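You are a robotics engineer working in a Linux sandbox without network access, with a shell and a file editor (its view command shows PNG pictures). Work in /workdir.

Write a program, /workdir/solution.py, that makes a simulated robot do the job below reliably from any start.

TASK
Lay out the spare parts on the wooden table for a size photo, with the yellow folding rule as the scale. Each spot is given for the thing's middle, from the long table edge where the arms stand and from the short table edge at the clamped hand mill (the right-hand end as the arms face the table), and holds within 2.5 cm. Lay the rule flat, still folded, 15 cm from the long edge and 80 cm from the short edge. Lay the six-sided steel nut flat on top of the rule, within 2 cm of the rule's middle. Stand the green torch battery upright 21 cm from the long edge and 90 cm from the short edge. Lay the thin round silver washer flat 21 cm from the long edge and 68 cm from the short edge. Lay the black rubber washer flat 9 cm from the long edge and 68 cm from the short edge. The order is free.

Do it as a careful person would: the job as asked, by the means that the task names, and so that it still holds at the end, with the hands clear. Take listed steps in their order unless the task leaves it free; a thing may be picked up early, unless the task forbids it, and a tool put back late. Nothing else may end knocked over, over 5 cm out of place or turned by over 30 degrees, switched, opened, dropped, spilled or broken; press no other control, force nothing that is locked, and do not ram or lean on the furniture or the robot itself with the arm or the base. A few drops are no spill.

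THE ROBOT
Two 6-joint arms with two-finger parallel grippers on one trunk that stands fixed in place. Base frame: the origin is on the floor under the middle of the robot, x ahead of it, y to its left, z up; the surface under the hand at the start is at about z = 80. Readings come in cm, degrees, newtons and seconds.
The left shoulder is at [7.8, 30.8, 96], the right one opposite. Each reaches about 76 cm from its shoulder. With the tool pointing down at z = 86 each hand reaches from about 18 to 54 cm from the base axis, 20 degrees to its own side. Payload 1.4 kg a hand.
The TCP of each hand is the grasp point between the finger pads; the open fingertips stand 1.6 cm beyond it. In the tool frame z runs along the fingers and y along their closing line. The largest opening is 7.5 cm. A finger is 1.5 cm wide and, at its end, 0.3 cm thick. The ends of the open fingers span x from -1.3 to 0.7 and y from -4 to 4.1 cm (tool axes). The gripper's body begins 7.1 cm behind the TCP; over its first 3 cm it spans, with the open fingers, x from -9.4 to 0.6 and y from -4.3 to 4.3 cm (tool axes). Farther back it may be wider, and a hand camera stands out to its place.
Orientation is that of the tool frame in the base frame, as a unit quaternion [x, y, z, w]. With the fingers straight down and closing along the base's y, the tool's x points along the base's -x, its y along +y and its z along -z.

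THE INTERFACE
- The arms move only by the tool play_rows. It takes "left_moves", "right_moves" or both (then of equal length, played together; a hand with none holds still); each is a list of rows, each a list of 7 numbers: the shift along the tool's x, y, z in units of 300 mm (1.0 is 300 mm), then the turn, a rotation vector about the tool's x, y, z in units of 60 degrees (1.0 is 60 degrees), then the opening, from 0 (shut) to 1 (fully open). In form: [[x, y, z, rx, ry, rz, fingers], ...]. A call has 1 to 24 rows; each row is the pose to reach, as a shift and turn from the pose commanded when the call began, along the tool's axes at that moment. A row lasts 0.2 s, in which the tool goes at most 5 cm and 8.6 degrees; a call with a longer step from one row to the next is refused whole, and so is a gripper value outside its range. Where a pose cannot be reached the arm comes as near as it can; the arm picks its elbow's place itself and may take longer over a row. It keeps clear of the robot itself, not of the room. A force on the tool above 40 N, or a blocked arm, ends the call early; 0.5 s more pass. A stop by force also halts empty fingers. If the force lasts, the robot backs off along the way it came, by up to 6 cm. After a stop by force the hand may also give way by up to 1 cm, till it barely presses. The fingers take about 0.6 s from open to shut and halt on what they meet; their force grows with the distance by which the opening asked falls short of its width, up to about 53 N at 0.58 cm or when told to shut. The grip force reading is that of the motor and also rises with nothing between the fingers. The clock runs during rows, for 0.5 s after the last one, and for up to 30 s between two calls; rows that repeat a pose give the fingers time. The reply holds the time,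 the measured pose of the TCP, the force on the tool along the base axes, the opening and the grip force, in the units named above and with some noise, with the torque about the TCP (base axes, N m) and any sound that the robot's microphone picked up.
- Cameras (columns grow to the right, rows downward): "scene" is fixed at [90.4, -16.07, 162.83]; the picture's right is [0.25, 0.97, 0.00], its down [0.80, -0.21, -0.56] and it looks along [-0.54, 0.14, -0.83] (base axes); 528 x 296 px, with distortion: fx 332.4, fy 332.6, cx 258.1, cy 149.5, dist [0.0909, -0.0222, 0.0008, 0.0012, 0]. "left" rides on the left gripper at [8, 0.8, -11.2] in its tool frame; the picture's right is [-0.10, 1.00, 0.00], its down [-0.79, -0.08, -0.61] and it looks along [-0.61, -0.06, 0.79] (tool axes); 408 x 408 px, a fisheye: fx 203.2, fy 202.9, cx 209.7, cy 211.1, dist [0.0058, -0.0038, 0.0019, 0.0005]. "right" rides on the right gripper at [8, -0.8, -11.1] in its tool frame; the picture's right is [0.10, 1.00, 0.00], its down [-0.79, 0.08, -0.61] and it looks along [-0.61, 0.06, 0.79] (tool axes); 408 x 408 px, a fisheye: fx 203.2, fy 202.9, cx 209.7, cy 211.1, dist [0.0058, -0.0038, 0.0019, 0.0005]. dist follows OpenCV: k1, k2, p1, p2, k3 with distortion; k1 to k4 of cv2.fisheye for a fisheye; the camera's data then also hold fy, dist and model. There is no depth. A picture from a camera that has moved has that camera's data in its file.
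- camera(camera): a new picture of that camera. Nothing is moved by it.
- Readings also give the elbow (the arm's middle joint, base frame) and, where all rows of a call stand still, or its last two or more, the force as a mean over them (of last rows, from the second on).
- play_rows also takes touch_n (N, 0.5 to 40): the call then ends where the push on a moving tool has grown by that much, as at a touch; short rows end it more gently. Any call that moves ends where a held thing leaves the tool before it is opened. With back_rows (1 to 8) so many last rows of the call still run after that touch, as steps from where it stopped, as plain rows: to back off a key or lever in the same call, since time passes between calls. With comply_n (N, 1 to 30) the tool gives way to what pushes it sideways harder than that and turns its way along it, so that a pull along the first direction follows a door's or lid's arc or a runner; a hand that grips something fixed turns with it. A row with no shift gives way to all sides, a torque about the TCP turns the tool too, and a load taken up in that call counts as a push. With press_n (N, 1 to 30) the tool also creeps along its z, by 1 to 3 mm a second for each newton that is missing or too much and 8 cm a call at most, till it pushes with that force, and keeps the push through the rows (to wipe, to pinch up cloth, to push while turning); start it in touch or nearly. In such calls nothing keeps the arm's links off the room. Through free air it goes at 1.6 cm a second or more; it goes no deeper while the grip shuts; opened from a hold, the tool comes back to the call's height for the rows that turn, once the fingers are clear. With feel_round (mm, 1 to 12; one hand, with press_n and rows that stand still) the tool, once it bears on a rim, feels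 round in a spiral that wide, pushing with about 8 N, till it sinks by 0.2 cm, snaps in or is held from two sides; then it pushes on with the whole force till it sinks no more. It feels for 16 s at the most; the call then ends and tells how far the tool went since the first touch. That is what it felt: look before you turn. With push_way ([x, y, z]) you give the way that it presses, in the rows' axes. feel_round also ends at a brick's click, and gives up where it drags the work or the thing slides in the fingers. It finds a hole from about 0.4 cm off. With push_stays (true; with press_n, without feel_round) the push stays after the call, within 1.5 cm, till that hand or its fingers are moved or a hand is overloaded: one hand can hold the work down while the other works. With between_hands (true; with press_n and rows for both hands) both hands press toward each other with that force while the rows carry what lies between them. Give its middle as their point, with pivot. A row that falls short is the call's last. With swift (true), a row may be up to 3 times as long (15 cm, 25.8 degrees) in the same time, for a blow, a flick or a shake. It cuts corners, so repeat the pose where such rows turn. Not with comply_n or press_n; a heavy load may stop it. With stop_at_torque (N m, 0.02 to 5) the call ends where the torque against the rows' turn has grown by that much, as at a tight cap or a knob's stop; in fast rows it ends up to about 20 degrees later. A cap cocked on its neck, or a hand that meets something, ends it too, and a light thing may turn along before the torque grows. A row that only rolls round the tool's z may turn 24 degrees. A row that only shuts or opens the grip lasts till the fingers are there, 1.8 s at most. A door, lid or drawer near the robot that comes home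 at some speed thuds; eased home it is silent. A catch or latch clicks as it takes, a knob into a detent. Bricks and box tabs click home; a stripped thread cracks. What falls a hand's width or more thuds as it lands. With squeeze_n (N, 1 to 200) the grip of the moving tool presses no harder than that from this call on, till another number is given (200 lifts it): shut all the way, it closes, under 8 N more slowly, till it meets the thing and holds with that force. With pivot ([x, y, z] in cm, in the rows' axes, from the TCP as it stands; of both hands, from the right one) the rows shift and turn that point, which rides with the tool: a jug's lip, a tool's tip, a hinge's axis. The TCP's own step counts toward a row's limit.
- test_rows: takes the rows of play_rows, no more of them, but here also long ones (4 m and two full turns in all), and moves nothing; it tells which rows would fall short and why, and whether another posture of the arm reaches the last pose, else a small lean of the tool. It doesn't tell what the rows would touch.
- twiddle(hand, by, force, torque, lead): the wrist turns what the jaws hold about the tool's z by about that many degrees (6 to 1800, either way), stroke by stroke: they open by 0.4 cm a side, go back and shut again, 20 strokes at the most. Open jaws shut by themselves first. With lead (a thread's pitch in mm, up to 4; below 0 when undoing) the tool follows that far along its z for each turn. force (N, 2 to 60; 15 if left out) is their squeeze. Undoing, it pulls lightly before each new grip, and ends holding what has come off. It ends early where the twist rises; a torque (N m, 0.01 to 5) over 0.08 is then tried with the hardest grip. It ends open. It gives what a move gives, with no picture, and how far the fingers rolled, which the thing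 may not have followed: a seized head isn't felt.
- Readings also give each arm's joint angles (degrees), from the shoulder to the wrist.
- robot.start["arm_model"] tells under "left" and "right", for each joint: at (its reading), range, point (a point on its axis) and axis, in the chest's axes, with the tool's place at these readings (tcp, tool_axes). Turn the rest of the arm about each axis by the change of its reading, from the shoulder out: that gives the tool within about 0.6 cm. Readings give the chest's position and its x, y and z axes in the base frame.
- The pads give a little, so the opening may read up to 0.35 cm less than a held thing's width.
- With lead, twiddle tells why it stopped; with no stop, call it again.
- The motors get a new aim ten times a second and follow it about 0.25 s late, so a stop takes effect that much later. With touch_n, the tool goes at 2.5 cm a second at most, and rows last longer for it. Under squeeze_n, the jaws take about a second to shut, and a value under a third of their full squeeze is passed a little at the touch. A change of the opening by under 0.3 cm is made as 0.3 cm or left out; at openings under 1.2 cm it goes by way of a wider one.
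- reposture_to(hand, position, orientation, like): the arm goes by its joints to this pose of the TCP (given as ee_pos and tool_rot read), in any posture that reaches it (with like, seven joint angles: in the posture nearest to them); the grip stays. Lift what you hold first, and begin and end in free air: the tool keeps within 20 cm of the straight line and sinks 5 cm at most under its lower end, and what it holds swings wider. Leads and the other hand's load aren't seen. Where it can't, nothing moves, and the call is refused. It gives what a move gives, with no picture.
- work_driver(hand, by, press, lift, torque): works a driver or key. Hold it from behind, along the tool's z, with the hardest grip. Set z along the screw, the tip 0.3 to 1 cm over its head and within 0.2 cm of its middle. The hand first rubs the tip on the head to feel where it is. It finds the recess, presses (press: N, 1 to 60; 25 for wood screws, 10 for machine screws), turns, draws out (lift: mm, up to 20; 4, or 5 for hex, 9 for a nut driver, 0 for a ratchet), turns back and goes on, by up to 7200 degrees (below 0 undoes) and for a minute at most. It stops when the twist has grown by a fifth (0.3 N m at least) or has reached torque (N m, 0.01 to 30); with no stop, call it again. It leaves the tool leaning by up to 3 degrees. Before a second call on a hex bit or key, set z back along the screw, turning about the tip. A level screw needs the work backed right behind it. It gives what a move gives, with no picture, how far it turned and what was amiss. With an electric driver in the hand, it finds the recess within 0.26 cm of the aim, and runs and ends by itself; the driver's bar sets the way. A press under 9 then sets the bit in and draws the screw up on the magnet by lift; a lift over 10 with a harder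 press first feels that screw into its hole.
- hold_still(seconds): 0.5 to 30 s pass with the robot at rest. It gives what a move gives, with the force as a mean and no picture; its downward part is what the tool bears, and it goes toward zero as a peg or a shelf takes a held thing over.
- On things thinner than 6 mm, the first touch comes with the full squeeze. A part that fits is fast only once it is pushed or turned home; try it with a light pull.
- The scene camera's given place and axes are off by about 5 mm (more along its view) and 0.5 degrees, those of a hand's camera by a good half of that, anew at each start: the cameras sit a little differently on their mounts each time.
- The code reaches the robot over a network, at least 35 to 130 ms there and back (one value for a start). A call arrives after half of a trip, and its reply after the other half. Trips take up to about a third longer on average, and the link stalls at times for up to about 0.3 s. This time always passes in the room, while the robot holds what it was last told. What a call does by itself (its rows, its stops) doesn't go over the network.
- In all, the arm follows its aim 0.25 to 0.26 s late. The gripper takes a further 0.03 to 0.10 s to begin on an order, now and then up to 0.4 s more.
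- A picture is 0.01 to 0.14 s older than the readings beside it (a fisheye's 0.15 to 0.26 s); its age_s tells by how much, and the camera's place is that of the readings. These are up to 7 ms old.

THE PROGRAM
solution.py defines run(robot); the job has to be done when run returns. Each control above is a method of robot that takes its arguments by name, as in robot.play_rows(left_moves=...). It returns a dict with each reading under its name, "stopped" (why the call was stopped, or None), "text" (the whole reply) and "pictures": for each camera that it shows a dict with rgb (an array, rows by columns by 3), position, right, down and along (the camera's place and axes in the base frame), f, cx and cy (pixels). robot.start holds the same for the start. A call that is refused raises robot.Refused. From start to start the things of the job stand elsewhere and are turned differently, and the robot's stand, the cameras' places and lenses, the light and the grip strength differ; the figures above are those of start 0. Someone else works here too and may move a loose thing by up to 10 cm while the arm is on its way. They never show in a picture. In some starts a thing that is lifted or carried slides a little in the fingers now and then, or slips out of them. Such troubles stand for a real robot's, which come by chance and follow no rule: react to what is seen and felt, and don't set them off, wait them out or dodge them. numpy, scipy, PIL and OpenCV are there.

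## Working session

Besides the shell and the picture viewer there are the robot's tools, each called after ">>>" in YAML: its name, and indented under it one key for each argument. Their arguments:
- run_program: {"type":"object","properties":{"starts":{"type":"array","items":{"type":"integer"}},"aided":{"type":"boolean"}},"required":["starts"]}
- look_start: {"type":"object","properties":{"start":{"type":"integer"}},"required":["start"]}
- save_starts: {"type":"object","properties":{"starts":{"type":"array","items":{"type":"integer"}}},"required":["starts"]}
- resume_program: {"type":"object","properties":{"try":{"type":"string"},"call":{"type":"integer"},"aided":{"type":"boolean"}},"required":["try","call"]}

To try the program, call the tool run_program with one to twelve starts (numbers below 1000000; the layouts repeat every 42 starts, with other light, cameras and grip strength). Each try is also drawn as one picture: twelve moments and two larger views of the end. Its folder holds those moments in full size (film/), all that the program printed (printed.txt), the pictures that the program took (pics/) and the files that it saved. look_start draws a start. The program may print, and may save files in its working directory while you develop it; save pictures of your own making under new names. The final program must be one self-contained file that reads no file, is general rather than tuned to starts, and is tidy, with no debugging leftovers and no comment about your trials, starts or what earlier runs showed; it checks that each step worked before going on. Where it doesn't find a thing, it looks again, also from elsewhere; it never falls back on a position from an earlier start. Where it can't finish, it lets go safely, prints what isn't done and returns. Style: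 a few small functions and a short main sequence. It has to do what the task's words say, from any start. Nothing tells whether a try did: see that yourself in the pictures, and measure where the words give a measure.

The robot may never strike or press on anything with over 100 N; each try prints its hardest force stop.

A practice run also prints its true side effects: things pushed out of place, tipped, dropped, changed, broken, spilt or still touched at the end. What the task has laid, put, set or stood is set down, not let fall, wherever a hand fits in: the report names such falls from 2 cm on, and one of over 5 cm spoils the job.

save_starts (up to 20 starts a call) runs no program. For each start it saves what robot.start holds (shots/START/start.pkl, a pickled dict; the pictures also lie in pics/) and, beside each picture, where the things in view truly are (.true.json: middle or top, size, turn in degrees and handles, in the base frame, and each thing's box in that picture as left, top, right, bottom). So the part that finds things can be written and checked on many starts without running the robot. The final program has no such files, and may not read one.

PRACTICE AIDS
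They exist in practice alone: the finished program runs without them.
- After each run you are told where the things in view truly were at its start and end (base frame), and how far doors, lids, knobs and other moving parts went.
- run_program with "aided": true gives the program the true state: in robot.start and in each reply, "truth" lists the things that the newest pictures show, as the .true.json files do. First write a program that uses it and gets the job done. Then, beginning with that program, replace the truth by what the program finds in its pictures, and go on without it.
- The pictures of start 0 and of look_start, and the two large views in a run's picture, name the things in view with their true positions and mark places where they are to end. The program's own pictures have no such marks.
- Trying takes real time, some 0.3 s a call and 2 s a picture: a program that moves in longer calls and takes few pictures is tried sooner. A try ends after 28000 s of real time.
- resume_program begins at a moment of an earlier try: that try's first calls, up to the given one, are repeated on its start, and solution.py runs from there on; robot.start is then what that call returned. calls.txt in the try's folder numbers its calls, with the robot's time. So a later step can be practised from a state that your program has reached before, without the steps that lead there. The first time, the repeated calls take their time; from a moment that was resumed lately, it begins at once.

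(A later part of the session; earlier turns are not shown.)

```bash
cd /workdir; cat src/10_geom.py src/20_calib.py src/30_arm.py
```

```text
"""Lays out a rule, a nut, a battery and two washers on the table for a size photo.

The hand cameras do all the seeing. A survey of the table first calibrates both arms (from
the table's edge, the wood grain and the fingertips) and measures the two edges. Each thing
is then looked at closely, pinched, carried low, set down and checked. Units: cm, degrees.
"""
from dataclasses import dataclass, replace
from itertools import combinations, product

import cv2
import numpy as np
from scipy import ndimage
from scipy.optimize import least_squares
from scipy.spatial.transform import Rotation

TOP = 80.0                              # height of the table top
UP = np.array([0.0, 0.0, 1.0])
JOINTS = [0, 1, 3, 4, 5, 6]             # the six real joints among the seven readings
TIP_CORNER = np.array([.62, .2, 1.6])   # a finger's near corner: tool x, y past the pad, z
WOOD = np.array([200.0, 145.0, 100.0])  # pictures are balanced so that the table has this colour
HAND_ROW = 275                          # below this row a hand camera sees its own gripper


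# ---------------------------------------------------------------- geometry

def rot(vector):
    """Rotation matrix of a rotation vector in degrees."""
    return cv2.Rodrigues(np.radians(np.asarray(vector, float)))[0]


def rot_vector(matrix):
    return Rotation.from_matrix(matrix).as_rotvec(degrees=True)


def tool_axes(yaw, lean):
    """Fingers down, turned by yaw, their tips leaning outward by lean."""
    return rot([0, 0, yaw]) @ rot([0, -lean, 0]) @ np.diag([-1.0, 1.0, -1.0])


def heading(yaw):
    return np.array([np.cos(np.radians(yaw)), np.sin(np.radians(yaw))])


def wrap(angle, period):
    return (angle + period / 2) % period - period / 2


def chain(axes, points, angles):
    """Rigid motions (R, t) of the links when the joints turn by these angles."""
    R, t, links = np.eye(3), np.zeros(3), []
    for axis, point, angle in zip(axes, points, angles):
        Q = rot(axis * angle)
        R, t = R @ Q, t + R @ (point - Q @ point)
        links.append((R, t))
    return links


def balanced(rgb):
    """The picture without its colour cast: its warmest large part gets the hue of the wood."""
    pixels = rgb[:HAND_ROW:3, ::3].reshape(-1, 3) + 1.0
    bright = pixels[pixels.max(1) >= np.percentile(pixels.max(1), 50)]
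    warmth = bright[:, 0] / bright[:, 2]
    gain = WOOD / np.median(bright[warmth >= np.percentile(warmth, 60)], 0)
    return (rgb * gain / gain[1]).astype(np.float32)


class View:
    """A hand camera's picture. R and c are its best known pose, R0 and c0 the pose as read."""

    def __init__(self, picture, arm):
        self.rgb, self.side, self.opening = balanced(picture["rgb"]), arm.side, arm.opening
        self.focal = np.array([picture["f"], picture["fy"]])
        self.middle = np.array([picture["cx"], picture["cy"]])
        self.dist = np.r_[np.asarray(picture["dist"])[::-1], 1.0]
        axes = np.array([picture["right"], picture["down"], picture["along"]]).T
        self.R0, self.c0 = Rotation.from_matrix(axes).as_matrix(), np.array(picture["position"])
        self.R, self.c = self.R0, self.c0
        self.tcp0, self.tool0 = arm.read_pos, arm.read_rot
        self.joints, self.calibration = arm.kinematics(arm.angles)[2:], arm.calibration

    def pixels(self, local):
        """Pixels of points in the camera's own axes."""
        r = np.hypot(local[..., 0], local[..., 1]) + 1e-9
        angle = np.arctan2(r, local[..., 2])
        scale = angle * np.polyval(self.dist, angle ** 2) / r
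        return local[..., :2] * scale[..., None] * self.focal + self.middle

    def rays(self, pixels):
        """Unit rays, in the camera's own axes, through pixels."""
        xy = (pixels - self.middle) / self.focal
        r = np.linalg.norm(xy, axis=-1, keepdims=True) + 1e-9
        angle = r
        for _ in range(4):
            angle = r / np.polyval(self.dist, angle ** 2)
        return np.concatenate([xy * np.sin(angle) / r, np.cos(angle)], -1)

    def local(self, points):
        return (np.asarray(points, float) - self.c) @ self.R

    def project(self, points):
        return self.pixels(self.local(points))

    def plan(self, image, xs, ys, z=TOP):
        """The image as seen from straight above: rows along x, columns along y."""
        x, y = np.meshgrid(xs, ys, indexing="ij")
        uv = self.project(np.dstack([x, y, np.full_like(x, z)])).astype(np.float32)
        return cv2.remap(image, uv[..., 0], uv[..., 1], cv2.INTER_LINEAR)


def on_table(rays, origins, z=TOP):
    """Where rays (base axes) meet a level plane, as x and y."""
    return (origins + rays * ((z - origins[..., 2]) / rays[..., 2])[..., None])[..., :2]


# ---------------------------------------------------------------- calibration

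# An arm's error: six joint offsets, a shift, and the camera's turn and shift on its mount.
ERROR_SPREAD = np.array([1.5, .5, .5, 4, 3, 3, 3, 3, 3, .4, .4, .4, .3, .3, .3])
VIEW_SPREAD = np.array([.2, .2, .2, .07, .07, .07])     # what that leaves in a single picture
GRAIN_CELL = 0.2


def arm_motion(error, joints):
    """Rigid motion from the hand as read to the hand as it truly is."""
    R, t = chain(*joints, error[:6])[-1]
    return R, t + error[6:9]


def camera_pose(view, error, extra=np.zeros(6)):
    R, t = arm_motion(error, view.joints)
    return (rot(extra[:3]) @ R @ view.R0 @ rot(error[9:12]),
            R @ (view.c0 + view.tool0 @ error[12:15]) + t + extra[3:])


def wood_mask(rgb):
    r, g, b = np.moveaxis(cv2.GaussianBlur(rgb, (0, 0), 0.8) + 4, 2, 0)
    red, yellow = np.log(r / g), np.log(g / b)
    return (red > .18) & (red < .6) & (yellow > .08) & (yellow < 1.9 * red) & (r > 70)


def fingertip_rays(view):
    """(ray, place in the tool frame) of each fingertip that stands out against the table."""
    found, zoom, half = [], 4, 16
    for sign in (-1, 1):
        corner = (TIP_CORNER + [0, view.opening / 2, 0]) * [1, sign, 1]
        u, v = view.pixels((view.tcp0 + view.tool0 @ corner - view.c0) @ view.R0)
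        crop = np.array([[1 / zoom, 0, u - half], [0, 1 / zoom, v - half]])
        red = cv2.warpAffine(view.rgb[..., 0], crop, (2 * half * zoom,) * 2,
                             flags=cv2.INTER_CUBIC | cv2.WARP_INVERSE_MAP).astype(float)
        dark, bright = np.percentile(red, [2, 50])
        labels = ndimage.label(red < (dark + bright) / 2)[0]
        stems = labels[-1][labels[-1] > 0]
        if bright > dark + 60 and len(stems):
            cells = np.argwhere(labels == np.bincount(stems).argmax())
            row, col = cells[cells[:, 0] <= cells[0, 0] + 1].mean(0)
            if row > zoom:
                found.append((view.rays(crop @ [col, row, 1]), corner))
    return found


def edge_points(view, axis, across, along):
    """Points where the table top begins, on scan lines that run along +x (axis 0) or +y (1)."""
    # The long edge shows as a dark band; beyond the short one there is only paler floor.
    contrast = view.rgb @ ([1.0, 0, 0] if axis == 0 else [1.5, 0, -1.5])
    image = np.dstack([contrast, wood_mask(view.rgb), view.rgb.max(2) > 12])
    grids = (across, along) if axis == 0 else (along, across)
    lines = np.moveaxis(view.plan(image.astype(np.float32), *grids), axis, 1)
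    step, points = across[1] - across[0], []
    near = int(0.7 / step)
    for line, place in zip(lines, along):
        slope = ndimage.gaussian_filter1d(line[:, 0], 0.15 / step, order=1)
        wood = np.roll(ndimage.uniform_filter1d(line[:, 1], near), -near)
        seen = ndimage.minimum_filter1d(line[:, 2], 2 * near)
        score = (slope * (wood > .8) * (seen > .9))[near:-2 * near]
        i = near + score.argmax()
        if score.max() > 25 * step and slope[i] >= max(slope[i - 1], slope[i + 1]):
            a, b, c = slope[i - 1:i + 2]
            at = across[i] + step * (a - c) / (2 * (a - 2 * b + c) - 1e-9)
            points.append([at, place, TOP] if axis == 0 else [place, at, TOP])
    return np.array(points).reshape(-1, 3)


def straight(points, axis, band=0.6):
    """The largest share of the points that lie on one line, nearly square to the axis."""
    best = np.zeros(len(points), bool)
    for a, b in combinations(points, 2):
        slope = (b - a)[axis] / (b - a)[1 - axis]
        near = abs((points - a)[:, axis] - slope * (points - a)[:, 1 - axis]) < band / 2
        if abs(slope) < 0.2 and near.sum() > best.sum():
            best = near
    return points[best]


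def grain(view, xs, ys):
    """The wood's fine pattern seen from above, and where it is seen sharply enough."""
    wood = cv2.erode(wood_mask(view.rgb).astype(np.float32), np.ones((9, 9)))
    shade = view.plan(np.log(view.rgb.mean(2) + 10), xs, ys)
    height = view.c[2] - TOP
    far = (xs[:, None] - view.c[0]) ** 2 + (ys - view.c[1]) ** 2 + height ** 2
    good = np.float32((view.plan(wood, xs, ys) > .99) & (far < 0.4 * height * view.focal[0]))
    fine, coarse = (cv2.GaussianBlur(shade * good, (0, 0), s)
                    / (cv2.GaussianBlur(good, (0, 0), s) + 1e-4) for s in (0.8, 3))
    return np.clip(fine - coarse, -.03, .03) * good, good


def match_grain(first, second, reach):
    """(cell in the first, cell in the second, weight matrix) of the patches that agree."""
    (a, good_a), (b, good_b), r, h, w = first, second, int(reach / GRAIN_CELL), 12, 20
    for i in range(h + r, a.shape[0] - h - r, 18):
        for j in range(w + r, a.shape[1] - w - r, 30):
            patch = np.s_[i - h:i + h, j - w:j + w]
            if min(good_a[patch].mean(), good_b[patch].mean()) < .85:
                continue
            fit = cv2.matchTemplate(b[i - h - r:i + h + r, j - w - r:j + w + r], a[patch],
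                                    cv2.TM_CCOEFF_NORMED)
            u, v = np.unravel_index(fit.argmax(), fit.shape)
            if fit[u, v] < .5 or min(u, v) == 0 or max(u, v) == 2 * r:
                continue
            k = fit[u - 1:u + 2, v - 1:v + 2]
            twist = (k[0, 2] + k[2, 0] - k[0, 0] - k[2, 2]) / 4
            bend = np.array([[2 * k[1, 1] - k[0, 1] - k[2, 1], twist],
                             [twist, 2 * k[1, 1] - k[1, 0] - k[1, 2]]])
            if np.linalg.eigvalsh(bend)[0] > 1e-3:
                rest = np.linalg.solve(bend, [k[2, 1] - k[0, 1], k[1, 2] - k[1, 0]]) / 2
                yield ((i, j), rest + [i + u - r, j + v - r],
                       np.linalg.cholesky(bend / (1.02 - k[1, 1])).T * 5 / GRAIN_CELL)


class Calibration:
    """Both arms' errors and the table's long edge, fitted to a set of pictures."""

    def __init__(self):
        self.error = {"left": np.zeros(15), "right": np.zeros(15)}
        self.edge_x, self.views = None, []

    def correct(self, view):
        view.R, view.c = camera_pose(view, self.error[view.side])
        return view

    def fit(self, views):
        self.views = [self.correct(view) for view in views]
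        self.solve(self.edge_rays(4.5), [])
        for reach in (1.6, 3.2, 1.6, 0.8):      # the wide pass ties one arm to the other
            self.solve(self.edge_rays(2.5), self.grain_rays(reach))

    def edge_rays(self, reach):
        found = []
        for i, view in enumerate(self.views):
            points = edge_points(view, 0, self.edge_x + np.arange(-reach, reach + .7, .05),
                                 view.c[1] + np.arange(-30, 31, 3.0))
            points = straight(points, 0)
            if len(points) >= 6:
                found += [(i, ray / np.linalg.norm(ray)) for ray in view.local(points)]
        return found

    def grain_rays(self, reach):
        xs = self.edge_x + np.arange(1.0, 33, GRAIN_CELL)
        ys = np.arange(-65.0, 60, GRAIN_CELL)
        grains, found = [grain(view, xs, ys) for view in self.views], []
        for i, j in combinations(range(len(self.views)), 2):
            for *cells, weight in match_grain(grains[i], grains[j], reach):
                a, b = (np.r_[np.multiply(cell, GRAIN_CELL) + [xs[0], ys[0]], TOP] for cell in cells)
                found.append((i, j, self.views[i].local(a), self.views[j].local(b), weight))
        note("  grain", reach, len(found), sum(self.views[m[0]].side != self.views[m[1]].side for m in found))
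        return found

    def solve(self, edges, matches):
        views = self.views
        tips = [(view, ray, corner) for view in views for ray, corner in fingertip_rays(view)]
        edges, matches = ([np.array(column) for column in zip(*rows)] for rows in (edges, matches))

        def unpack(x):
            error = {"left": x[:15], "right": x[15:30]}
            poses = [camera_pose(view, error[view.side], extra)
                     for view, extra in zip(views, x[31:].reshape(-1, 6))]
            return error, np.array([p[0] for p in poses]), np.array([p[1] for p in poses])

        def residuals(x):
            error, R, c = unpack(x)
            seen = [np.zeros(0)]
            if edges:
                i, ray = edges
                normal = np.cross([0, 1, 0], [x[30], 0, TOP] - c[i])
                seen.append(np.einsum("nij,nj,ni->n", R[i], ray, normal)
                            / np.linalg.norm(normal, axis=1) / 0.003)
            if matches:
                i, j, ray_i, ray_j, weight = matches
                gap = (on_table(np.einsum("nij,nj->ni", R[i], ray_i), c[i])
                       - on_table(np.einsum("nij,nj->ni", R[j], ray_j), c[j]))
                seen.append(np.einsum("nij,nj->ni", weight, gap).ravel())
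            turns = {side: rot(e[9:12]) for side, e in error.items()}
            for view, ray, corner in tips:
                tip = view.tcp0 - view.c0 + view.tool0 @ (corner - error[view.side][12:15])
                tip = tip @ view.R0 @ turns[view.side]
                seen.append((tip / np.linalg.norm(tip) - ray) / 0.003)
            seen = np.concatenate(seen)
            moved = [place - view.c0 + (turn @ view.R0.T - np.eye(3)) @ (view.tcp0 - view.c0)
                     for view, turn, place in zip(views, R, c)]
            return np.r_[np.sign(seen) * 2 * np.sqrt(np.log1p((seen / 2) ** 2)),
                         x[:30] / np.tile(ERROR_SPREAD, 2), np.ravel(moved) / 2,
                         (x[31:].reshape(-1, 6) / VIEW_SPREAD).ravel()]

        start = np.r_[self.error["left"], self.error["right"], self.edge_x, np.zeros(6 * len(views))]
        x = least_squares(residuals, start, max_nfev=25, ftol=1e-3).x
        self.error, R, c = unpack(x)
        self.edge_x = x[30]
        for view, turn, place in zip(views, R, c):
            view.R, view.c = turn, place


# ---------------------------------------------------------------- arms

TRAVEL_Z = TOP + 11     # the tool's height at which an empty hand clears all the things
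FRICTION = np.array([.2, .65, .6, .3, .2, .25])     # by how much each joint trails its aim


class Arm:
    """One arm. Poses given and returned are true poses, as far as the calibration knows."""

    def __init__(self, robot, side, calibration, both):
        self.robot, self.side, self.calibration, self.both = robot, side, calibration, both
        model = robot.start["arm_model"][side]
        chest, axes = np.array(robot.start["chest position"]), np.array(robot.start["chest axes"])
        self.rest, self.limits = np.array(model["at"])[JOINTS], np.array(model["range"])[JOINTS]
        self.points = np.array(model["point"])[JOINTS] @ axes + chest
        self.axes = np.array(model["axis"])[JOINTS] @ axes
        self.axes /= np.linalg.norm(self.axes, axis=1, keepdims=True)
        self.rest_pos = np.array(model["tcp"]) @ axes + chest
        self.rest_rot = Rotation.from_matrix((np.array(model["tool_axes"]) @ axes).T).as_matrix()
        self.base = self.points[0, :2]
        self.read(robot.start)
        self.aim_pos, self.aim_rot = self.read_pos, self.read_rot
        self.fingers, self.anchored = 1.0, False

    def read(self, reply):
        self.read_pos = np.array(reply[f"{self.side}_ee_pos"])
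        self.read_rot = Rotation.from_quat(reply[f"{self.side}_tool_rot"]).as_matrix()
        self.angles = np.array(reply[f"{self.side}_joint angles"])[JOINTS]
        self.opening = reply[f"{self.side}_opening"]

    def kinematics(self, angles):
        """Tool position and axes, and the joints' axes and points, at these joint angles."""
        links = chain(self.axes, self.points, angles - self.rest)
        R, t = links[-1]
        return (R @ self.rest_pos + t, R @ self.rest_rot,
                np.array([R @ a for (R, _), a in zip(links, self.axes)]),
                np.array([R @ p + t for (R, t), p in zip(links, self.points)]))

    def solve(self, pos, axes):
        """Joint readings at which the tool truly has this pose, or None if there are none."""
        error = self.calibration.error[self.side]
        angles = np.array([0.0, 35, 70, 60, 90, 0])
        for _ in range(40):
            at, turn, joint_axes, points = self.kinematics(angles + error[:6])
            miss = np.r_[pos - error[6:9] - at, 20 * np.radians(rot_vector(axes @ turn.T))]
            if np.linalg.norm(miss) < 0.01:
                return angles
            jacobian = np.r_[np.cross(joint_axes, at - points).T, 20 * joint_axes.T]
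            step = np.degrees(np.linalg.solve(jacobian.T @ jacobian + np.eye(6), jacobian.T @ miss))
            angles = np.clip(angles + step * min(1, 25 / abs(step).max()), *self.limits.T)
        return None

    def reaches(self, pos, axes):
        """True if the pose is reached with the elbow bent and room left in every joint."""
        angles = self.solve(np.asarray(pos, float), axes)
        return (angles is not None and angles[2] > 36
                and (angles > self.limits[:, 0] + 2).all() and (angles < self.limits[:, 1] - 2).all())

    def pose(self):
        R, t = arm_motion(self.calibration.error[self.side], self.kinematics(self.angles)[2:])
        return R @ self.read_pos + t, R @ self.read_rot

    def play(self, rows, opening=None, **options):
        """Plays rows; returns why it was stopped, or None. A stop resets both arms' aims."""
        if opening is not None:
            self.fingers = float(np.clip(opening / 7.5, 0, 1))
        rows = [[*map(float, row), self.fingers] for row in rows]
        reply = self.robot.play_rows(**{f"{self.side}_moves": rows}, **options)
        for arm in self.both.values():
            arm.read(reply)
            if reply["stopped"]:
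                arm.aim_pos, arm.aim_rot, arm.anchored = arm.read_pos, arm.read_rot, False
        return reply["stopped"]

    def anchor(self):
        """Rows count from the commanded pose, which can't be read: this sets it to a known one."""
        self.aim_pos, self.aim_rot, self.anchored = self.read_pos, self.read_rot, True
        self.read(self.robot.reposture_to(
            hand=self.side, position=self.aim_pos.tolist(), like=np.insert(self.angles, 2, 0).tolist(),
            orientation=Rotation.from_matrix(self.aim_rot).as_quat().tolist()))

    def glide(self, start, end, speed, opening=None):
        """Takes the aim along a straight line between two poses, as the readings have them."""
        first, last = (np.r_[self.aim_rot.T @ (pos - self.aim_pos), rot_vector(self.aim_rot.T @ axes)]
                       for pos, axes in (start, end))
        shift, turn = np.linalg.norm((last - first).reshape(2, 3), axis=1)
        count = int(np.clip(max(shift / (.2 * speed), turn / 7) + 2, 3, 24))
        rows = np.linspace(first, last, count) / np.repeat([30, 60], 3)
        before, (self.aim_pos, self.aim_rot) = (self.aim_pos, self.aim_rot), end
        try:
            return self.play(rows, opening)
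        except self.robot.Refused as refusal:
            self.aim_pos, self.aim_rot = before
            return str(refusal)

    def move(self, pos, axes, opening=None, speed=15.0):
        """Goes straight to a pose, each joint's aim leading it by what its friction holds back."""
        angles = self.solve(np.asarray(pos, float), axes)
        if angles is None:
            return "out of reach"
        lead = FRICTION * np.clip((angles - self.angles) / .4, -1, 1)
        start, end = (self.kinematics(at + lead)[:2] for at in (self.angles, angles))
        return self.glide(start, end, speed, opening)

    def grip(self, opening, **options):
        self.play(np.zeros((2, 6)), opening, **options)

    def ease(self):
        """Aims at where the hand is, so that it neither presses nor creeps any farther."""
        self.glide((self.aim_pos, self.aim_rot), (self.read_pos, self.read_rot), 15)

    def rise(self, z):
        """Goes straight up; an arm at full stretch draws back only once it is higher."""
        pos, axes = self.pose()
        top, stopped = self.within_reach(np.r_[pos[:2], max(z, pos[2])], axes), None
        if np.linalg.norm((top - pos)[:2]) > .1:
            stopped = self.move(pos + min(top[2] - pos[2], 2.5) * UP, axes, speed=6)
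        return stopped or self.move(top, axes, speed=6)

    def within_reach(self, pos, axes):
        """The position, drawn toward the middle of the arm's range as far as need be."""
        middle = np.r_[self.base + 30 * heading(self.bearing(pos)), min(pos[2], TRAVEL_Z)]
        for nearer in np.linspace(pos, middle, 25):
            if self.reaches(nearer, axes):
                return nearer
        return np.array(pos, float)

    def travel(self, pos, axes, opening=None):
        """Goes to a pose with an empty hand: up, across above the things, and down."""
        here, turned = self.pose()
        pos, steps = self.within_reach(pos, axes), []
        if np.linalg.norm((pos - here)[:2]) > 3 or np.linalg.norm(rot_vector(axes @ turned.T)) > 20:
            if here[2] < TRAVEL_Z - 1.5:
                steps.append((self.within_reach(np.r_[here[:2], TRAVEL_Z], turned), turned))
            if pos[2] < TRAVEL_Z - 1.5:
                steps.append((self.within_reach(np.r_[pos[:2], TRAVEL_Z], axes), axes, opening, 22))
        for step in steps + [(pos, axes, opening, 22 if pos[2] > TRAVEL_Z - 1.5 else 10)]:
            if not self.anchored and self.pose()[0][2] > TRAVEL_Z - 1.5:
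                self.anchor()
            stopped = self.move(*step)
            if stopped:
                raise Trouble(f"the {self.side} hand didn't get to {step[0].round()}: {stopped}")

    def park(self):
        side = 1 if self.side == "left" else -1
        pos = np.array([self.base[0] + 22, self.base[1] + 4 * side, TOP + 20])
        if np.linalg.norm(self.pose()[0] - pos) > 4:
            self.travel(pos, tool_axes(0, 0))

    def look(self):
        """A picture, taken once the arm has come to rest."""
        self.read(self.robot.hold_still(seconds=.5))
        picture = self.robot.camera(camera=self.side)["pictures"][self.side]
        return self.calibration.correct(View(picture, self))

    def bearing(self, xy):
        return np.degrees(np.arctan2(*(np.asarray(xy)[:2] - self.base)[::-1]))


class Trouble(Exception):
    """A step that didn't work out."""
```

```bash
cd /workdir; cat src/40_see.py src/50_table.py
```

```text
# ---------------------------------------------------------------- seeing the things

@dataclass(frozen=True)
class Kind:
    """What a thing looks like, how it is handled and where it goes."""
    name: str
    colour: str             # the key of its mask in Sight.masks
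    width: float            # across the fingers
    height: float
    spot: tuple             # from the long edge, from the short edge
    tips: float = 0.0       # height of the fingertips while they hold it
    squeeze: float = 20.0   # newtons with which it is carried
    play: float = 1.5       # how much wider than it the fingers open
    length: float = 0.0     # of the straight part, if it is long
    hole: float = 0.0
    period: float = 0.0     # the turn from one even grip to the next; 0 if it is round


RULE = Kind("folding rule", "yellow", 1.6, 1.65, (15, 80), 0.0, 40, length=22.1, period=180)
NUT = Kind("steel nut", "grey", 1.75, 0.8, (15, 80), 0.38, 15, hole=0.7, period=30)
BATTERY = Kind("battery", "green", 3.2, 6.1, (21, 90), 2.2, 40, play=2.2)
STEEL = Kind("silver washer", "grey", 2.4, 0.25, (21, 68), 0.0, 8, hole=0.95)
RUBBER = Kind("rubber washer", "grey", 1.8, 0.4, (9, 68), 0.0, 4, hole=0.7)
KINDS = (RUBBER, STEEL, RULE, BATTERY, NUT)
RINGS = (RUBBER, STEEL, NUT)
GREEN_BAND = (0.45, 3.6)                # where the battery is green
FINGER = np.array([[.7, 0, 1.7], [.7, .4, 1.7], [-.9, 0, 1.7], [.7, 1.3, -3], [.7, 3, -7],
                   [.7, 0, -7], [-8, 0, -7], [-8, 3, -7]])


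@dataclass
class Place:
    """Where a thing was seen: the middle of its underside, its turn, and how well it fitted."""
    xy: np.ndarray
    yaw: float = 0.0
    z: float = TOP
    score: float = 0.0
    spread: float = 0.0     # how far the rule's legs have fanned out


def off_axis(kind, place, points):
    """Level distance of points from a thing's middle, or from its middle line if it is long."""
    offset, along = np.asarray(points)[..., :2] - place.xy, heading(place.yaw)
    half = max(kind.length / 2 - .4, 0)
    return np.linalg.norm(offset - np.clip(offset @ along, -half, half)[..., None] * along, axis=-1)


def polygon(corners, count):
    """Points along the sides of a polygon, short of its corners, and their outward normals."""
    share = np.linspace(.15, .85, count)[:, None]
    sides = [(a, b - a) for a, b in zip(corners, np.roll(corners, -1, 0))]
    return (np.concatenate([a + share * d for a, d in sides]),
            np.concatenate([[np.array([d[1], -d[0]]) / np.hypot(*d)] * count for _, d in sides]))


def footprint(kind, width):
    """A thing's outline from above at yaw 0, where two of the nut's flats face along y."""
    if kind.length:
        return polygon(np.array([[1, -1], [1, 1], [-1, 1], [-1, -1]]) * [kind.length, width] / 2, 9)
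    if kind.period:
        return polygon(heading(np.arange(0, 360, 60)).T * width / np.sqrt(3), 4)
    normals = heading(np.arange(0, 360, 15)).T
    return normals * width / 2, normals


def edges_of(kind, place, eye):
    """Points on the thing's edges that show from the eye, and the edges' directions there."""
    turn, middle = rot([0, 0, place.yaw]), np.r_[place.xy, place.z]

    def rim(width, z):
        points, normals = (np.c_[a, np.zeros(len(a))] @ turn.T for a in footprint(kind, width))
        points = points + middle + z * UP
        facing = np.sum(normals * (eye - points), 1) / np.linalg.norm(eye - points, axis=1)
        return points, np.cross(UP, normals), facing

    if kind is BATTERY:
        rims = [(p[f > .1], d[f > .1]) for p, d, f in (rim(kind.width, z) for z in GREEN_BAND)]
        aside = np.cross(UP, eye - middle)
        aside *= kind.width / 2 / np.linalg.norm(aside)
        heights = np.linspace(*GREEN_BAND, 9)[1:-1, None] * UP
        rims += [(middle + heights + s * aside, [UP] * len(heights)) for s in (-1, 1)]
    else:
        (top, along, facing), (foot, _, _) = rim(kind.width, kind.height), rim(kind.width, 0)
        if kind is RULE:
            rims = [(np.where(facing[:, None] > 0, foot, top), along)]
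        else:
            rims = [(top, along), (foot[facing > .1][::2], along[facing > .1][::2]),
                    tuple(a[::2] for a in rim(kind.hole, kind.height)[:2])]
    return tuple(np.concatenate(part) for part in zip(*rims))


class Sight:
    """Finds the things in one picture."""

    def __init__(self, view):
        self.view, self.clear, self.ring_fits = view, self.clear_part(view), None
        self.brink = view.calibration.edge_x + .5       # from here on there surely is table
        rgb = cv2.GaussianBlur(view.rgb, (0, 0), 0.6)
        wood = wood_mask(view.rgb) & self.clear
        gain = WOOD / np.median(rgb[wood], 0) if wood.sum() > 500 else np.ones(3)
        logs = np.log(rgb * gain + 12).astype(np.float32)
        r, g, b = np.moveaxis(logs, 2, 0)
        self.shade, self.warmth, self.lime = g - np.log(WOOD[1] + 12), r - b, 2 * g - r - b
        self.masks = {"yellow": (self.lime > .2) & (abs(r - g - .15) < .17) & (self.shade > -.8),
                      "green": (self.lime > .22) & (r - g < .1) & (g - b < .62) & (self.shade < -.5)}
        self.features = {"yellow": self.lime[..., None] / .55, "green": self.lime[..., None] / .4,
                         "grey": np.dstack([self.shade / .8, self.warmth / .4]).astype(np.float32)}

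    @staticmethod
    def clear_part(view):
        """The part of the picture that is inside the lens's circle and not hidden by the hand."""
        def seen(points):
            local = (view.tcp0 + np.asarray(points) @ view.tool0.T - view.c0) @ view.R0
            return view.pixels(local).round().astype(np.int32)

        mask = np.zeros(view.rgb.shape[:2], np.uint8)
        cv2.circle(mask, tuple(view.middle.round().astype(int).tolist()), 228, 1, -1)
        mask[HAND_ROW:] = 0
        for sign in (-1, 1):
            hull = cv2.convexHull(seen((FINGER + [0, view.opening / 2, 0]) * [1, sign, 1]))
            cv2.fillConvexPoly(mask, hull, 0)
        return cv2.erode(mask, np.ones((7, 7)), borderValue=0) > 0

    def sample(self, image, uv):
        flat = uv.reshape(-1, uv.shape[-2], 2).astype(np.float32)
        values = cv2.remap(image.astype(np.float32, copy=False), flat, None, cv2.INTER_LINEAR)
        return values.reshape(*uv.shape[:-1], -1)

    def shows(self, points):
        return self.sample(self.clear, self.view.project(np.atleast_2d(points)))[..., 0] > .5

    def scores(self, kind, place, shifts):
        """How well the thing's edges fit the picture at each of these shifts of a place."""
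        points, along = edges_of(kind, place, self.view.c)
        tangent = self.view.project(points + .01 * along) - self.view.project(points)
        normal = tangent[:, ::-1] * [1, -1] / np.linalg.norm(tangent, axis=1, keepdims=True)
        uv = self.view.project(points + np.c_[shifts, np.zeros(len(shifts))][:, None])
        feature = self.features[kind.colour]
        step = self.sample(feature, uv + 1.3 * normal) - self.sample(feature, uv - 1.3 * normal)
        clear = self.sample(self.clear, uv)[..., 0]
        strength = np.sqrt(np.linalg.norm(step, axis=-1) + .05) - np.sqrt(.05)
        return (strength * clear).sum(1) / np.maximum(clear.sum(1), .6 * len(points))

    def fit(self, kind, guess, reach=0.8):
        """The best-fitting place near a guess."""
        best = Place(np.array(guess.xy, float), guess.yaw, guess.z, -1.0)
        turns = {RULE: np.arange(-4, 4.1, 1), NUT: np.arange(-30, 30, 10)}.get(kind, [0])
        for step, count, scale in ((.1, int(reach / .1), 1), (.03, 4, .25)):
            ticks = np.arange(-count, count + 1) * step
            shifts = np.dstack(np.meshgrid(ticks, ticks)).reshape(-1, 2)
            around = best
            for turn in turns:
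                trial = Place(around.xy, around.yaw + turn * scale, guess.z)
                scores = self.scores(kind, trial, shifts)
                if scores.max() > best.score:
                    best = Place(trial.xy + shifts[scores.argmax()], trial.yaw, guess.z, scores.max())
        return best

    def blobs(self, colour, z):
        """For each patch of this colour, its pixels cast onto the level z (x, y)."""
        labels = ndimage.label(self.masks[colour] & self.clear)[0]
        for number, box in enumerate(ndimage.find_objects(labels), 1):
            cells = np.argwhere(labels[box] == number) + [box[0].start, box[1].start]
            rays = self.view.rays(cells[:, ::-1].astype(float)) @ self.view.R.T
            steep = rays[:, 2] < -.3
            if 12 <= len(cells) < 30000 and steep.mean() > .9:
                yield on_table(rays[steep], self.view.c, z)

    def around(self, image, place, radius, height):
        """The image's values on a level circle about a place, where it is seen over the table."""
        circle = place.xy + radius * heading(np.arange(0, 360, 15)).T
        points = np.c_[circle, np.full(len(circle), place.z + height)]
        counts = self.shows(points) & ((circle[:, 0] > self.brink) | (radius < 1))
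        return self.sample(image, self.view.project(points))[counts]

    def spots(self, zone):
        """Middles of the small colourless spots that differ from the wood or rule round them."""
        cell, (x, y, z) = .15, self.view.c - TOP * UP
        xs, ys = (np.arange(v - 2.2 * z, v + 2.2 * z, cell) for v in (x, y))
        plan = self.view.plan(np.dstack([self.features["grey"], self.clear]), xs, ys, TOP + .5)
        face, fine = (cv2.GaussianBlur(plan, (0, 0), size / cell) for size in (.45, .2))
        fine[xs < self.brink] = 0
        steps = (1.9 / cell * heading(np.arange(0, 360, 45)).T).round().astype(int)
        beside = np.array([np.roll(fine, step, (0, 1)) for step in steps])
        hidden = 9 * (beside[..., 2] < .5)
        odd = np.sort(np.linalg.norm((beside - face)[..., :2], axis=-1) + hidden, 0)[1]
        odd *= (face[..., 1] < 1.3) & (face[..., 2] > .8) & (np.sort(beside[..., 1] + hidden, 0)[1] > .6)
        odd[xs < self.brink + .2] = 0
        peaks = np.argwhere((odd > .4) & (odd == ndimage.maximum_filter(odd, int(2 / cell))))
        return [xy for xy in np.c_[xs[peaks[:, 0]], ys[peaks[:, 1]]] if zone(xy)]

    def ring_at(self, xy, z=TOP, known=False):
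        """Fits the three rings near a point. A score over 0 says that it looks like that kind,
        lying flat; less is asked of its colours where a ring is known to be."""
        fits = {kind: self.fit(kind, Place(xy, 0, z), .7) for kind in RINGS}
        larger = (fits[STEEL].score - max(fits[RUBBER].score, fits[NUT].score)) / .08
        kind = STEEL if larger > 0 else max((RUBBER, NUT), key=lambda k: fits[k].score)
        best = fits[kind]
        hole, face, beside = (
            self.around(self.features["grey"], best, radius, kind.height * share) for radius, share
            in ((.1, 1), ((kind.width + kind.hole) / 4, 1), (kind.width / 2 + .7, .5)))
        if min(len(hole), len(face)) < 12 or len(beside) < 10:
            return None
        shade, warmth = tone = np.median(face, 0)
        pierced = (np.linalg.norm(hole.mean(0) - tone) - .05) / .4
        stands_out = (np.percentile(np.linalg.norm(beside - tone, axis=1), 20) - .6) / .3
        on_wood = (np.percentile(beside[:, 1], 10) - .65) / .3
        ring = min((best.score - .5) / .15, (1.5 - warmth) / .4, pierced, stands_out, on_wood)
        metal = max((shade + .45) / .25, (fits[NUT].score - fits[RUBBER].score + .035) / .06)
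        note(keep=(self, ((best.score - .5) / .15, (1.5 - warmth) / .4, pierced, stands_out, on_wood, larger, (shade + .45) / .25, (fits[NUT].score - fits[RUBBER].score + .035) / .06)))
        likely = {STEEL: larger, RUBBER: min(-larger, known - metal),
                  NUT: min(-larger, known + metal, pierced - known)}
        return {k: replace(fits[k], score=np.clip(min(ring + .6 * known, likely[k]), -2, 2))
                for k in RINGS}

    def rings(self, zone, rule):
        """The fits of ring_at for each spot, whether on the table or on the rule."""
        if self.ring_fits is None:
            self.ring_fits = []
            for xy in self.spots(zone):
                high = on_table(np.r_[xy, TOP + .5] - self.view.c, self.view.c, TOP + RULE.height + .7)
                on_rule = self.off_rule(high, rule) < .9
                self.ring_fits.append(self.ring_at(high, TOP + RULE.height) if on_rule else self.ring_at(xy))
        return [fits for fits in self.ring_fits if fits]

    def off_rule(self, xy, rule):
        """A point's distance from the rule's middle line, as this picture shows the rule."""
        if rule is None:
            return np.inf
        if off_axis(RULE, rule, xy) < 3:
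            fit = self.fit(RULE, rule, 1.2)
            rule = fit if fit.score > .3 else rule
        return off_axis(RULE, rule, xy)

    def spread(self, rule):
        """By how much the yellow is wider than a folded rule would look here; 0 if hardly."""
        along, across = (np.r_[heading(rule.yaw + turn), 0] for turn in (0, 90))
        middles = np.r_[rule.xy, TOP + RULE.height / 2] + np.arange(-10, 10, .2)[:, None] * along
        offsets = np.arange(-6, 6, .05)
        uv = self.view.project(middles[:, None] + offsets[:, None] * across)
        labels = ndimage.label(self.sample(self.masks["yellow"], uv)[..., 0] > .5)[0]
        yellow = np.isin(labels, labels[:, abs(offsets) < .3]) & (labels > 0)
        clear = (self.sample(self.clear, uv)[:, abs(offsets) < 2, 0] > .5).all(1)
        rays = self.view.c - middles
        folded = RULE.width + RULE.height * abs(rays @ across) / rays[:, 2]
        excess = [np.ptp(offsets[row]) - width for row, width, middle, shown
                  in zip(yellow, folded, middles, clear)
                  if shown and row.any() and self.sharpness(middle[:2]) > .02]
        return np.sort(excess)[-12] if np.sum(np.array(excess) > .7) >= 12 else 0.0

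    def rule_through(self, points, last):
        """The rule of which these yellow points are a part, or None. The hand or the nut may hide
        some of it; if both its ends are hidden, they are taken to be where they last were."""
        middle = points.mean(0)
        axes = np.linalg.eigh(np.cov(points.T))[1]
        width, length = np.ptp(np.percentile((points - middle) @ axes, [.5, 99.5], 0), axis=0)
        if not (width < .6 * length and 5 < length < RULE.length + 5):
            return None
        line = middle + np.arange(-28, 28, .1)[:, None] * axes[:, 1]
        band = line[:, None] + np.linspace(-.4, .4, 21)[:, None] * width * axes[:, 0]
        uv = self.view.project(np.dstack([band, np.full(band.shape[:2], TOP + 1)]))
        yellow = (self.sample(self.masks["yellow"] & self.clear, uv)[..., 0] > .5).any(1)
        bare = (self.sample(self.clear, uv)[..., 0] > .5).all(1) & ~yellow
        covered, missing = (ndimage.uniform_filter1d(a * 1.0, int(RULE.length * 10)) for a in (yellow, bare))
        i = np.argmax(covered - missing - 1e-3 * np.linalg.norm(line - (last.xy if last else middle), axis=1))
        rough = Place(line[i], np.degrees(np.arctan2(axes[1, 1], axes[0, 1])))
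        rule = self.fit(RULE, rough, 1.2)
        edges = (rule.score - (.22 if last else .35)) / .15
        score = min(edges, (covered[i] - .35) / .1, (.3 - missing[i]) / .1)
        rough.spread = self.spread(rough)
        if rough.spread > 2.5 and last and np.linalg.norm(rough.xy - last.xy) < 8:
            return replace(rough, score=min(.5, (covered[i] - .6) / .1))
        return replace(rule, score=score, spread=self.spread(rule))

    def rules(self, zone, last):
        parts = [points for points in self.blobs("yellow", TOP + 1) if zone(points.mean(0))]
        return filter(None, (self.rule_through(points, last) for points in parts))

    def batteries(self, zone):
        for points in self.blobs("green", TOP + np.mean(GREEN_BAND)):
            middle = points.mean(0)
            away = (middle - self.view.c[:2]) / np.linalg.norm(middle - self.view.c[:2])
            if zone(middle) and 1 < np.linalg.norm(points - middle, axis=1).max() < 6:
                battery = self.fit(BATTERY, Place(middle + 1.2 * away), 1.2)
                yield replace(battery, score=(battery.score - .25) / .15)

    def candidates(self, kind, zone, rule=None):
        """Places in the zone at which this kind may be; a score over 0 says that it looks so."""
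        def near(xy):
            return zone(xy) and self.sharpness(xy) > .012

        if kind in RINGS:
            return [fits[kind] for fits in self.rings(near, rule)]
        return list(self.rules(near, rule) if kind is RULE else self.batteries(near))

    def sharpness(self, xy):
        """Radians of view per centimetre of table, in the worse direction."""
        height = self.view.c[2] - TOP
        return height / (np.sum((xy - self.view.c[:2]) ** 2) + height ** 2)

# ---------------------------------------------------------------- the table and what lies on it

# Poses for looking: x past the long edge, y, height over the table, yaw, lean.
CORNER_LOOKS = [(1, -47, 19, -22, 5), (3, -42, 15, -32, 10), (-2, -51, 21, -14, 10)]
LOOKS = {"right": [(10, -36, 13, 0, 10), (22, -29, 12, 5, 25), (3, -24, 11, 20, 0),
                   (17, -12, 14, 30, 20), (5, -6, 17, -10, 5)],
         "left": [(9, 36, 17, 5, 10), (21, 25, 14, -10, 25), (4, 20, 14, 15, 0),
                  (13, 8, 13, -35, 15), (4, 2, 17, -45, 5)]}


class Table:
    """The two arms at the table, its edges, and where each thing was last seen."""

    def __init__(self, robot):
        self.calibration, self.arms = Calibration(), {}
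        for side in ("right", "left"):
            self.arms[side] = Arm(robot, side, self.calibration, self.arms)
        self.first_views = [View(robot.start["pictures"][side], arm) for side, arm in self.arms.items()]
        self.corner, self.places = None, {}

    def use(self, side):
        """That arm, with the other one out of its way."""
        self.arms["left" if side == "right" else "right"].park()
        return self.arms[side]

    def nearest_arm(self, xy):
        return min(self.arms.values(), key=lambda arm: np.linalg.norm(arm.base - xy))

    def look_from(self, side, look, opening=2.5):
        x, y, height, yaw, lean = look
        arm = self.use(side)
        arm.travel([self.calibration.edge_x + x, y, TOP + height], tool_axes(yaw, lean), opening)
        return arm.look()

    def look_at(self, xy, ahead):
        """A picture of a place, with the nearer hand above it and that far beyond it."""
        arm = self.nearest_arm(xy)
        x, y = xy + ahead * heading(arm.bearing(xy))
        lean = np.clip(2 * (np.linalg.norm([x, y] - arm.base) - 38), 10, 35)
        return Sight(self.look_from(arm.side, (x - self.corner[0], y, 12, arm.bearing(xy), lean), 7.5))

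    def find_long_edge(self):
        def measure(view):
            points = straight(edge_points(view, 0, np.arange(18, 55, .05),
                                          view.c[1] + np.arange(-24, 25, 3.0)), 0)
            return [np.median(points[:, 0])] if len(points) >= 9 else []

        found = [x for view in self.first_views for x in measure(view)]
        for arm in self.arms.values():
            if not found:
                arm.travel([*(arm.base + [28, 0]), TOP + 20], tool_axes(0, 0))
                found = measure(arm.look())
        if not found:
            raise Trouble("the table's long edge isn't in sight")
        self.calibration.edge_x = np.mean(found)

    def find_short_edge(self, views):
        """The right-hand edge, as soon as two pictures agree on it."""
        found, spare = [], CORNER_LOOKS[::-1]
        while views or spare:
            view = views.pop() if views else self.look_from("right", spare.pop(0))
            points = straight(edge_points(view, 1, view.c[1] + np.arange(-62, -5, .1),
                                          self.calibration.edge_x + np.arange(1, 9.5, .7)), 1)
            if len(points) >= 7:
                y = np.median(points[:, 1])
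                close = [other for other in found if abs(other - y) < 1.2]
                if close:
                    return (y + close[0]) / 2
                found.append(y)
        raise Trouble("the table's short edge isn't in sight")

    def survey(self):
        """Calibrates the arms, measures the table's corner and looks for all the things."""
        self.find_long_edge()
        self.arms["left"].park()
        corner_views = [self.look_from("right", look) for look in CORNER_LOOKS[:2]]
        views = self.first_views + corner_views
        for side, looks in LOOKS.items():
            views += [self.look_from(side, look, (2, 7.5, 4)[i % 3]) for i, look in enumerate(looks)]
        self.calibration.fit(views)
        self.corner = np.array([self.calibration.edge_x, self.find_short_edge(corner_views)])
        sights = [Sight(view) for view in views]
        for kind in (RULE, BATTERY, STEEL, RUBBER, NUT):
            self.pick_out(kind, sights)
        note("survey", self.corner, *[(k.name, p.xy) for k, p in self.places.items()]); __import__("pickle").dump((self.calibration.error, self.calibration.edge_x), open("cal.pkl", "wb"))

    def on_top(self, xy):
        """True for the part of the table top where the things can be."""
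        x, y = xy - self.corner
        return -1 < x < 42 and 20 < y < 135

    def pick_out(self, kind, sights):
        """Notes the likeliest place of a thing in these pictures; False if there is none."""
        taken = [p.xy for k, p in self.places.items() if k is not kind and k in RINGS and kind in RINGS]
        seen = [(sight.sharpness(place.xy) ** 2, place) for sight in sights
                for place in sight.candidates(kind, self.on_top, self.places.get(RULE))
                if all(np.linalg.norm(place.xy - xy) > 1.2 for xy in taken)]
        groups = [[(w, p) for w, p in seen if p.z == place.z and np.linalg.norm(p.xy - place.xy) < 1.5]
                  for _, place in seen]
        note("  pick", kind.name, sorted({(round(float(sum(w * p.score for w, p in g) * 1e4), 1), len(g), *g[0][1].xy.round().tolist()) for g in groups})[:-4:-1])
        group = max(groups, key=lambda g: sum(w * p.score for w, p in g), default=[])
        if sum(w * p.score for w, p in group) < 2e-4:
            return False
        self.places[kind] = max(group, key=lambda item: item[0] * item[1].score)[1]
        return True

    def search(self, kind):
        """Looks for a thing from ever farther places; if none shows it, it has no place."""
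        last = self.places.pop(kind, None)
        near = last.xy if last else self.corner + kind.spot
        note("SEARCH", kind.name, near)
        sights = [self.look_at(near, ahead) for ahead in (10, 0)]
        grid = sorted((self.corner + xy for xy in product((6, 20), range(44, 125, 11))),
                      key=lambda xy: np.linalg.norm(xy - near))
        while not self.pick_out(kind, sights) and grid:
            sights.append(self.look_at(grid.pop(0), 5))
        note("  found", self.places.get(kind), len(sights))

    def confirm(self, kind, sight):
        """Measures a thing anew where it is thought to be; False if it isn't there."""
        last = self.places[kind]
        if kind in RINGS:
            fits = sight.ring_at(last.xy, last.z, known=True)
            found = [fits[kind]] if fits else []
            if found and last.z > TOP and sight.off_rule(found[0].xy, self.places.get(RULE)) > .85:
                found = []
        else:
            found = sight.candidates(kind, lambda xy: off_axis(kind, last, xy) < 3 + last.spread, last)
        note("confirm", len(self.arms["left"].robot.log) - 1, kind.name, [(p.xy, round(float(p.yaw)), round(float(p.score), 2), round(float(p.spread), 2)) for p in found], np.array(getattr(sight, "debug", [])) if kind in RINGS else "")
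        best = max(found, key=lambda place: place.score, default=None)
        if best is None or best.score < 0:
            return False
        self.places[kind] = best
        return True

    def locate(self, kind, sight):
        """Measures a thing in this picture, or else goes to look for it."""
        if not self.confirm(kind, sight):
            self.search(kind)

    def nut_is_up(self):
        return NUT in self.places and self.places[NUT].z > TOP

    def others(self, kind):
        return {other: place for other, place in self.places.items() if other is not kind}

    def goal(self, kind):
        if kind is NUT:
            return Place(self.places[RULE].xy, self.places[RULE].yaw, TOP + RULE.height)
        return Place(self.corner + kind.spot)

    def done(self, kind):
        if kind not in self.places or (kind is NUT and not self.done(RULE)):
            return False
        place, goal = self.places[kind], self.goal(kind)
        return place.z == goal.z and np.linalg.norm(place.xy - goal.xy) < 1.4
```

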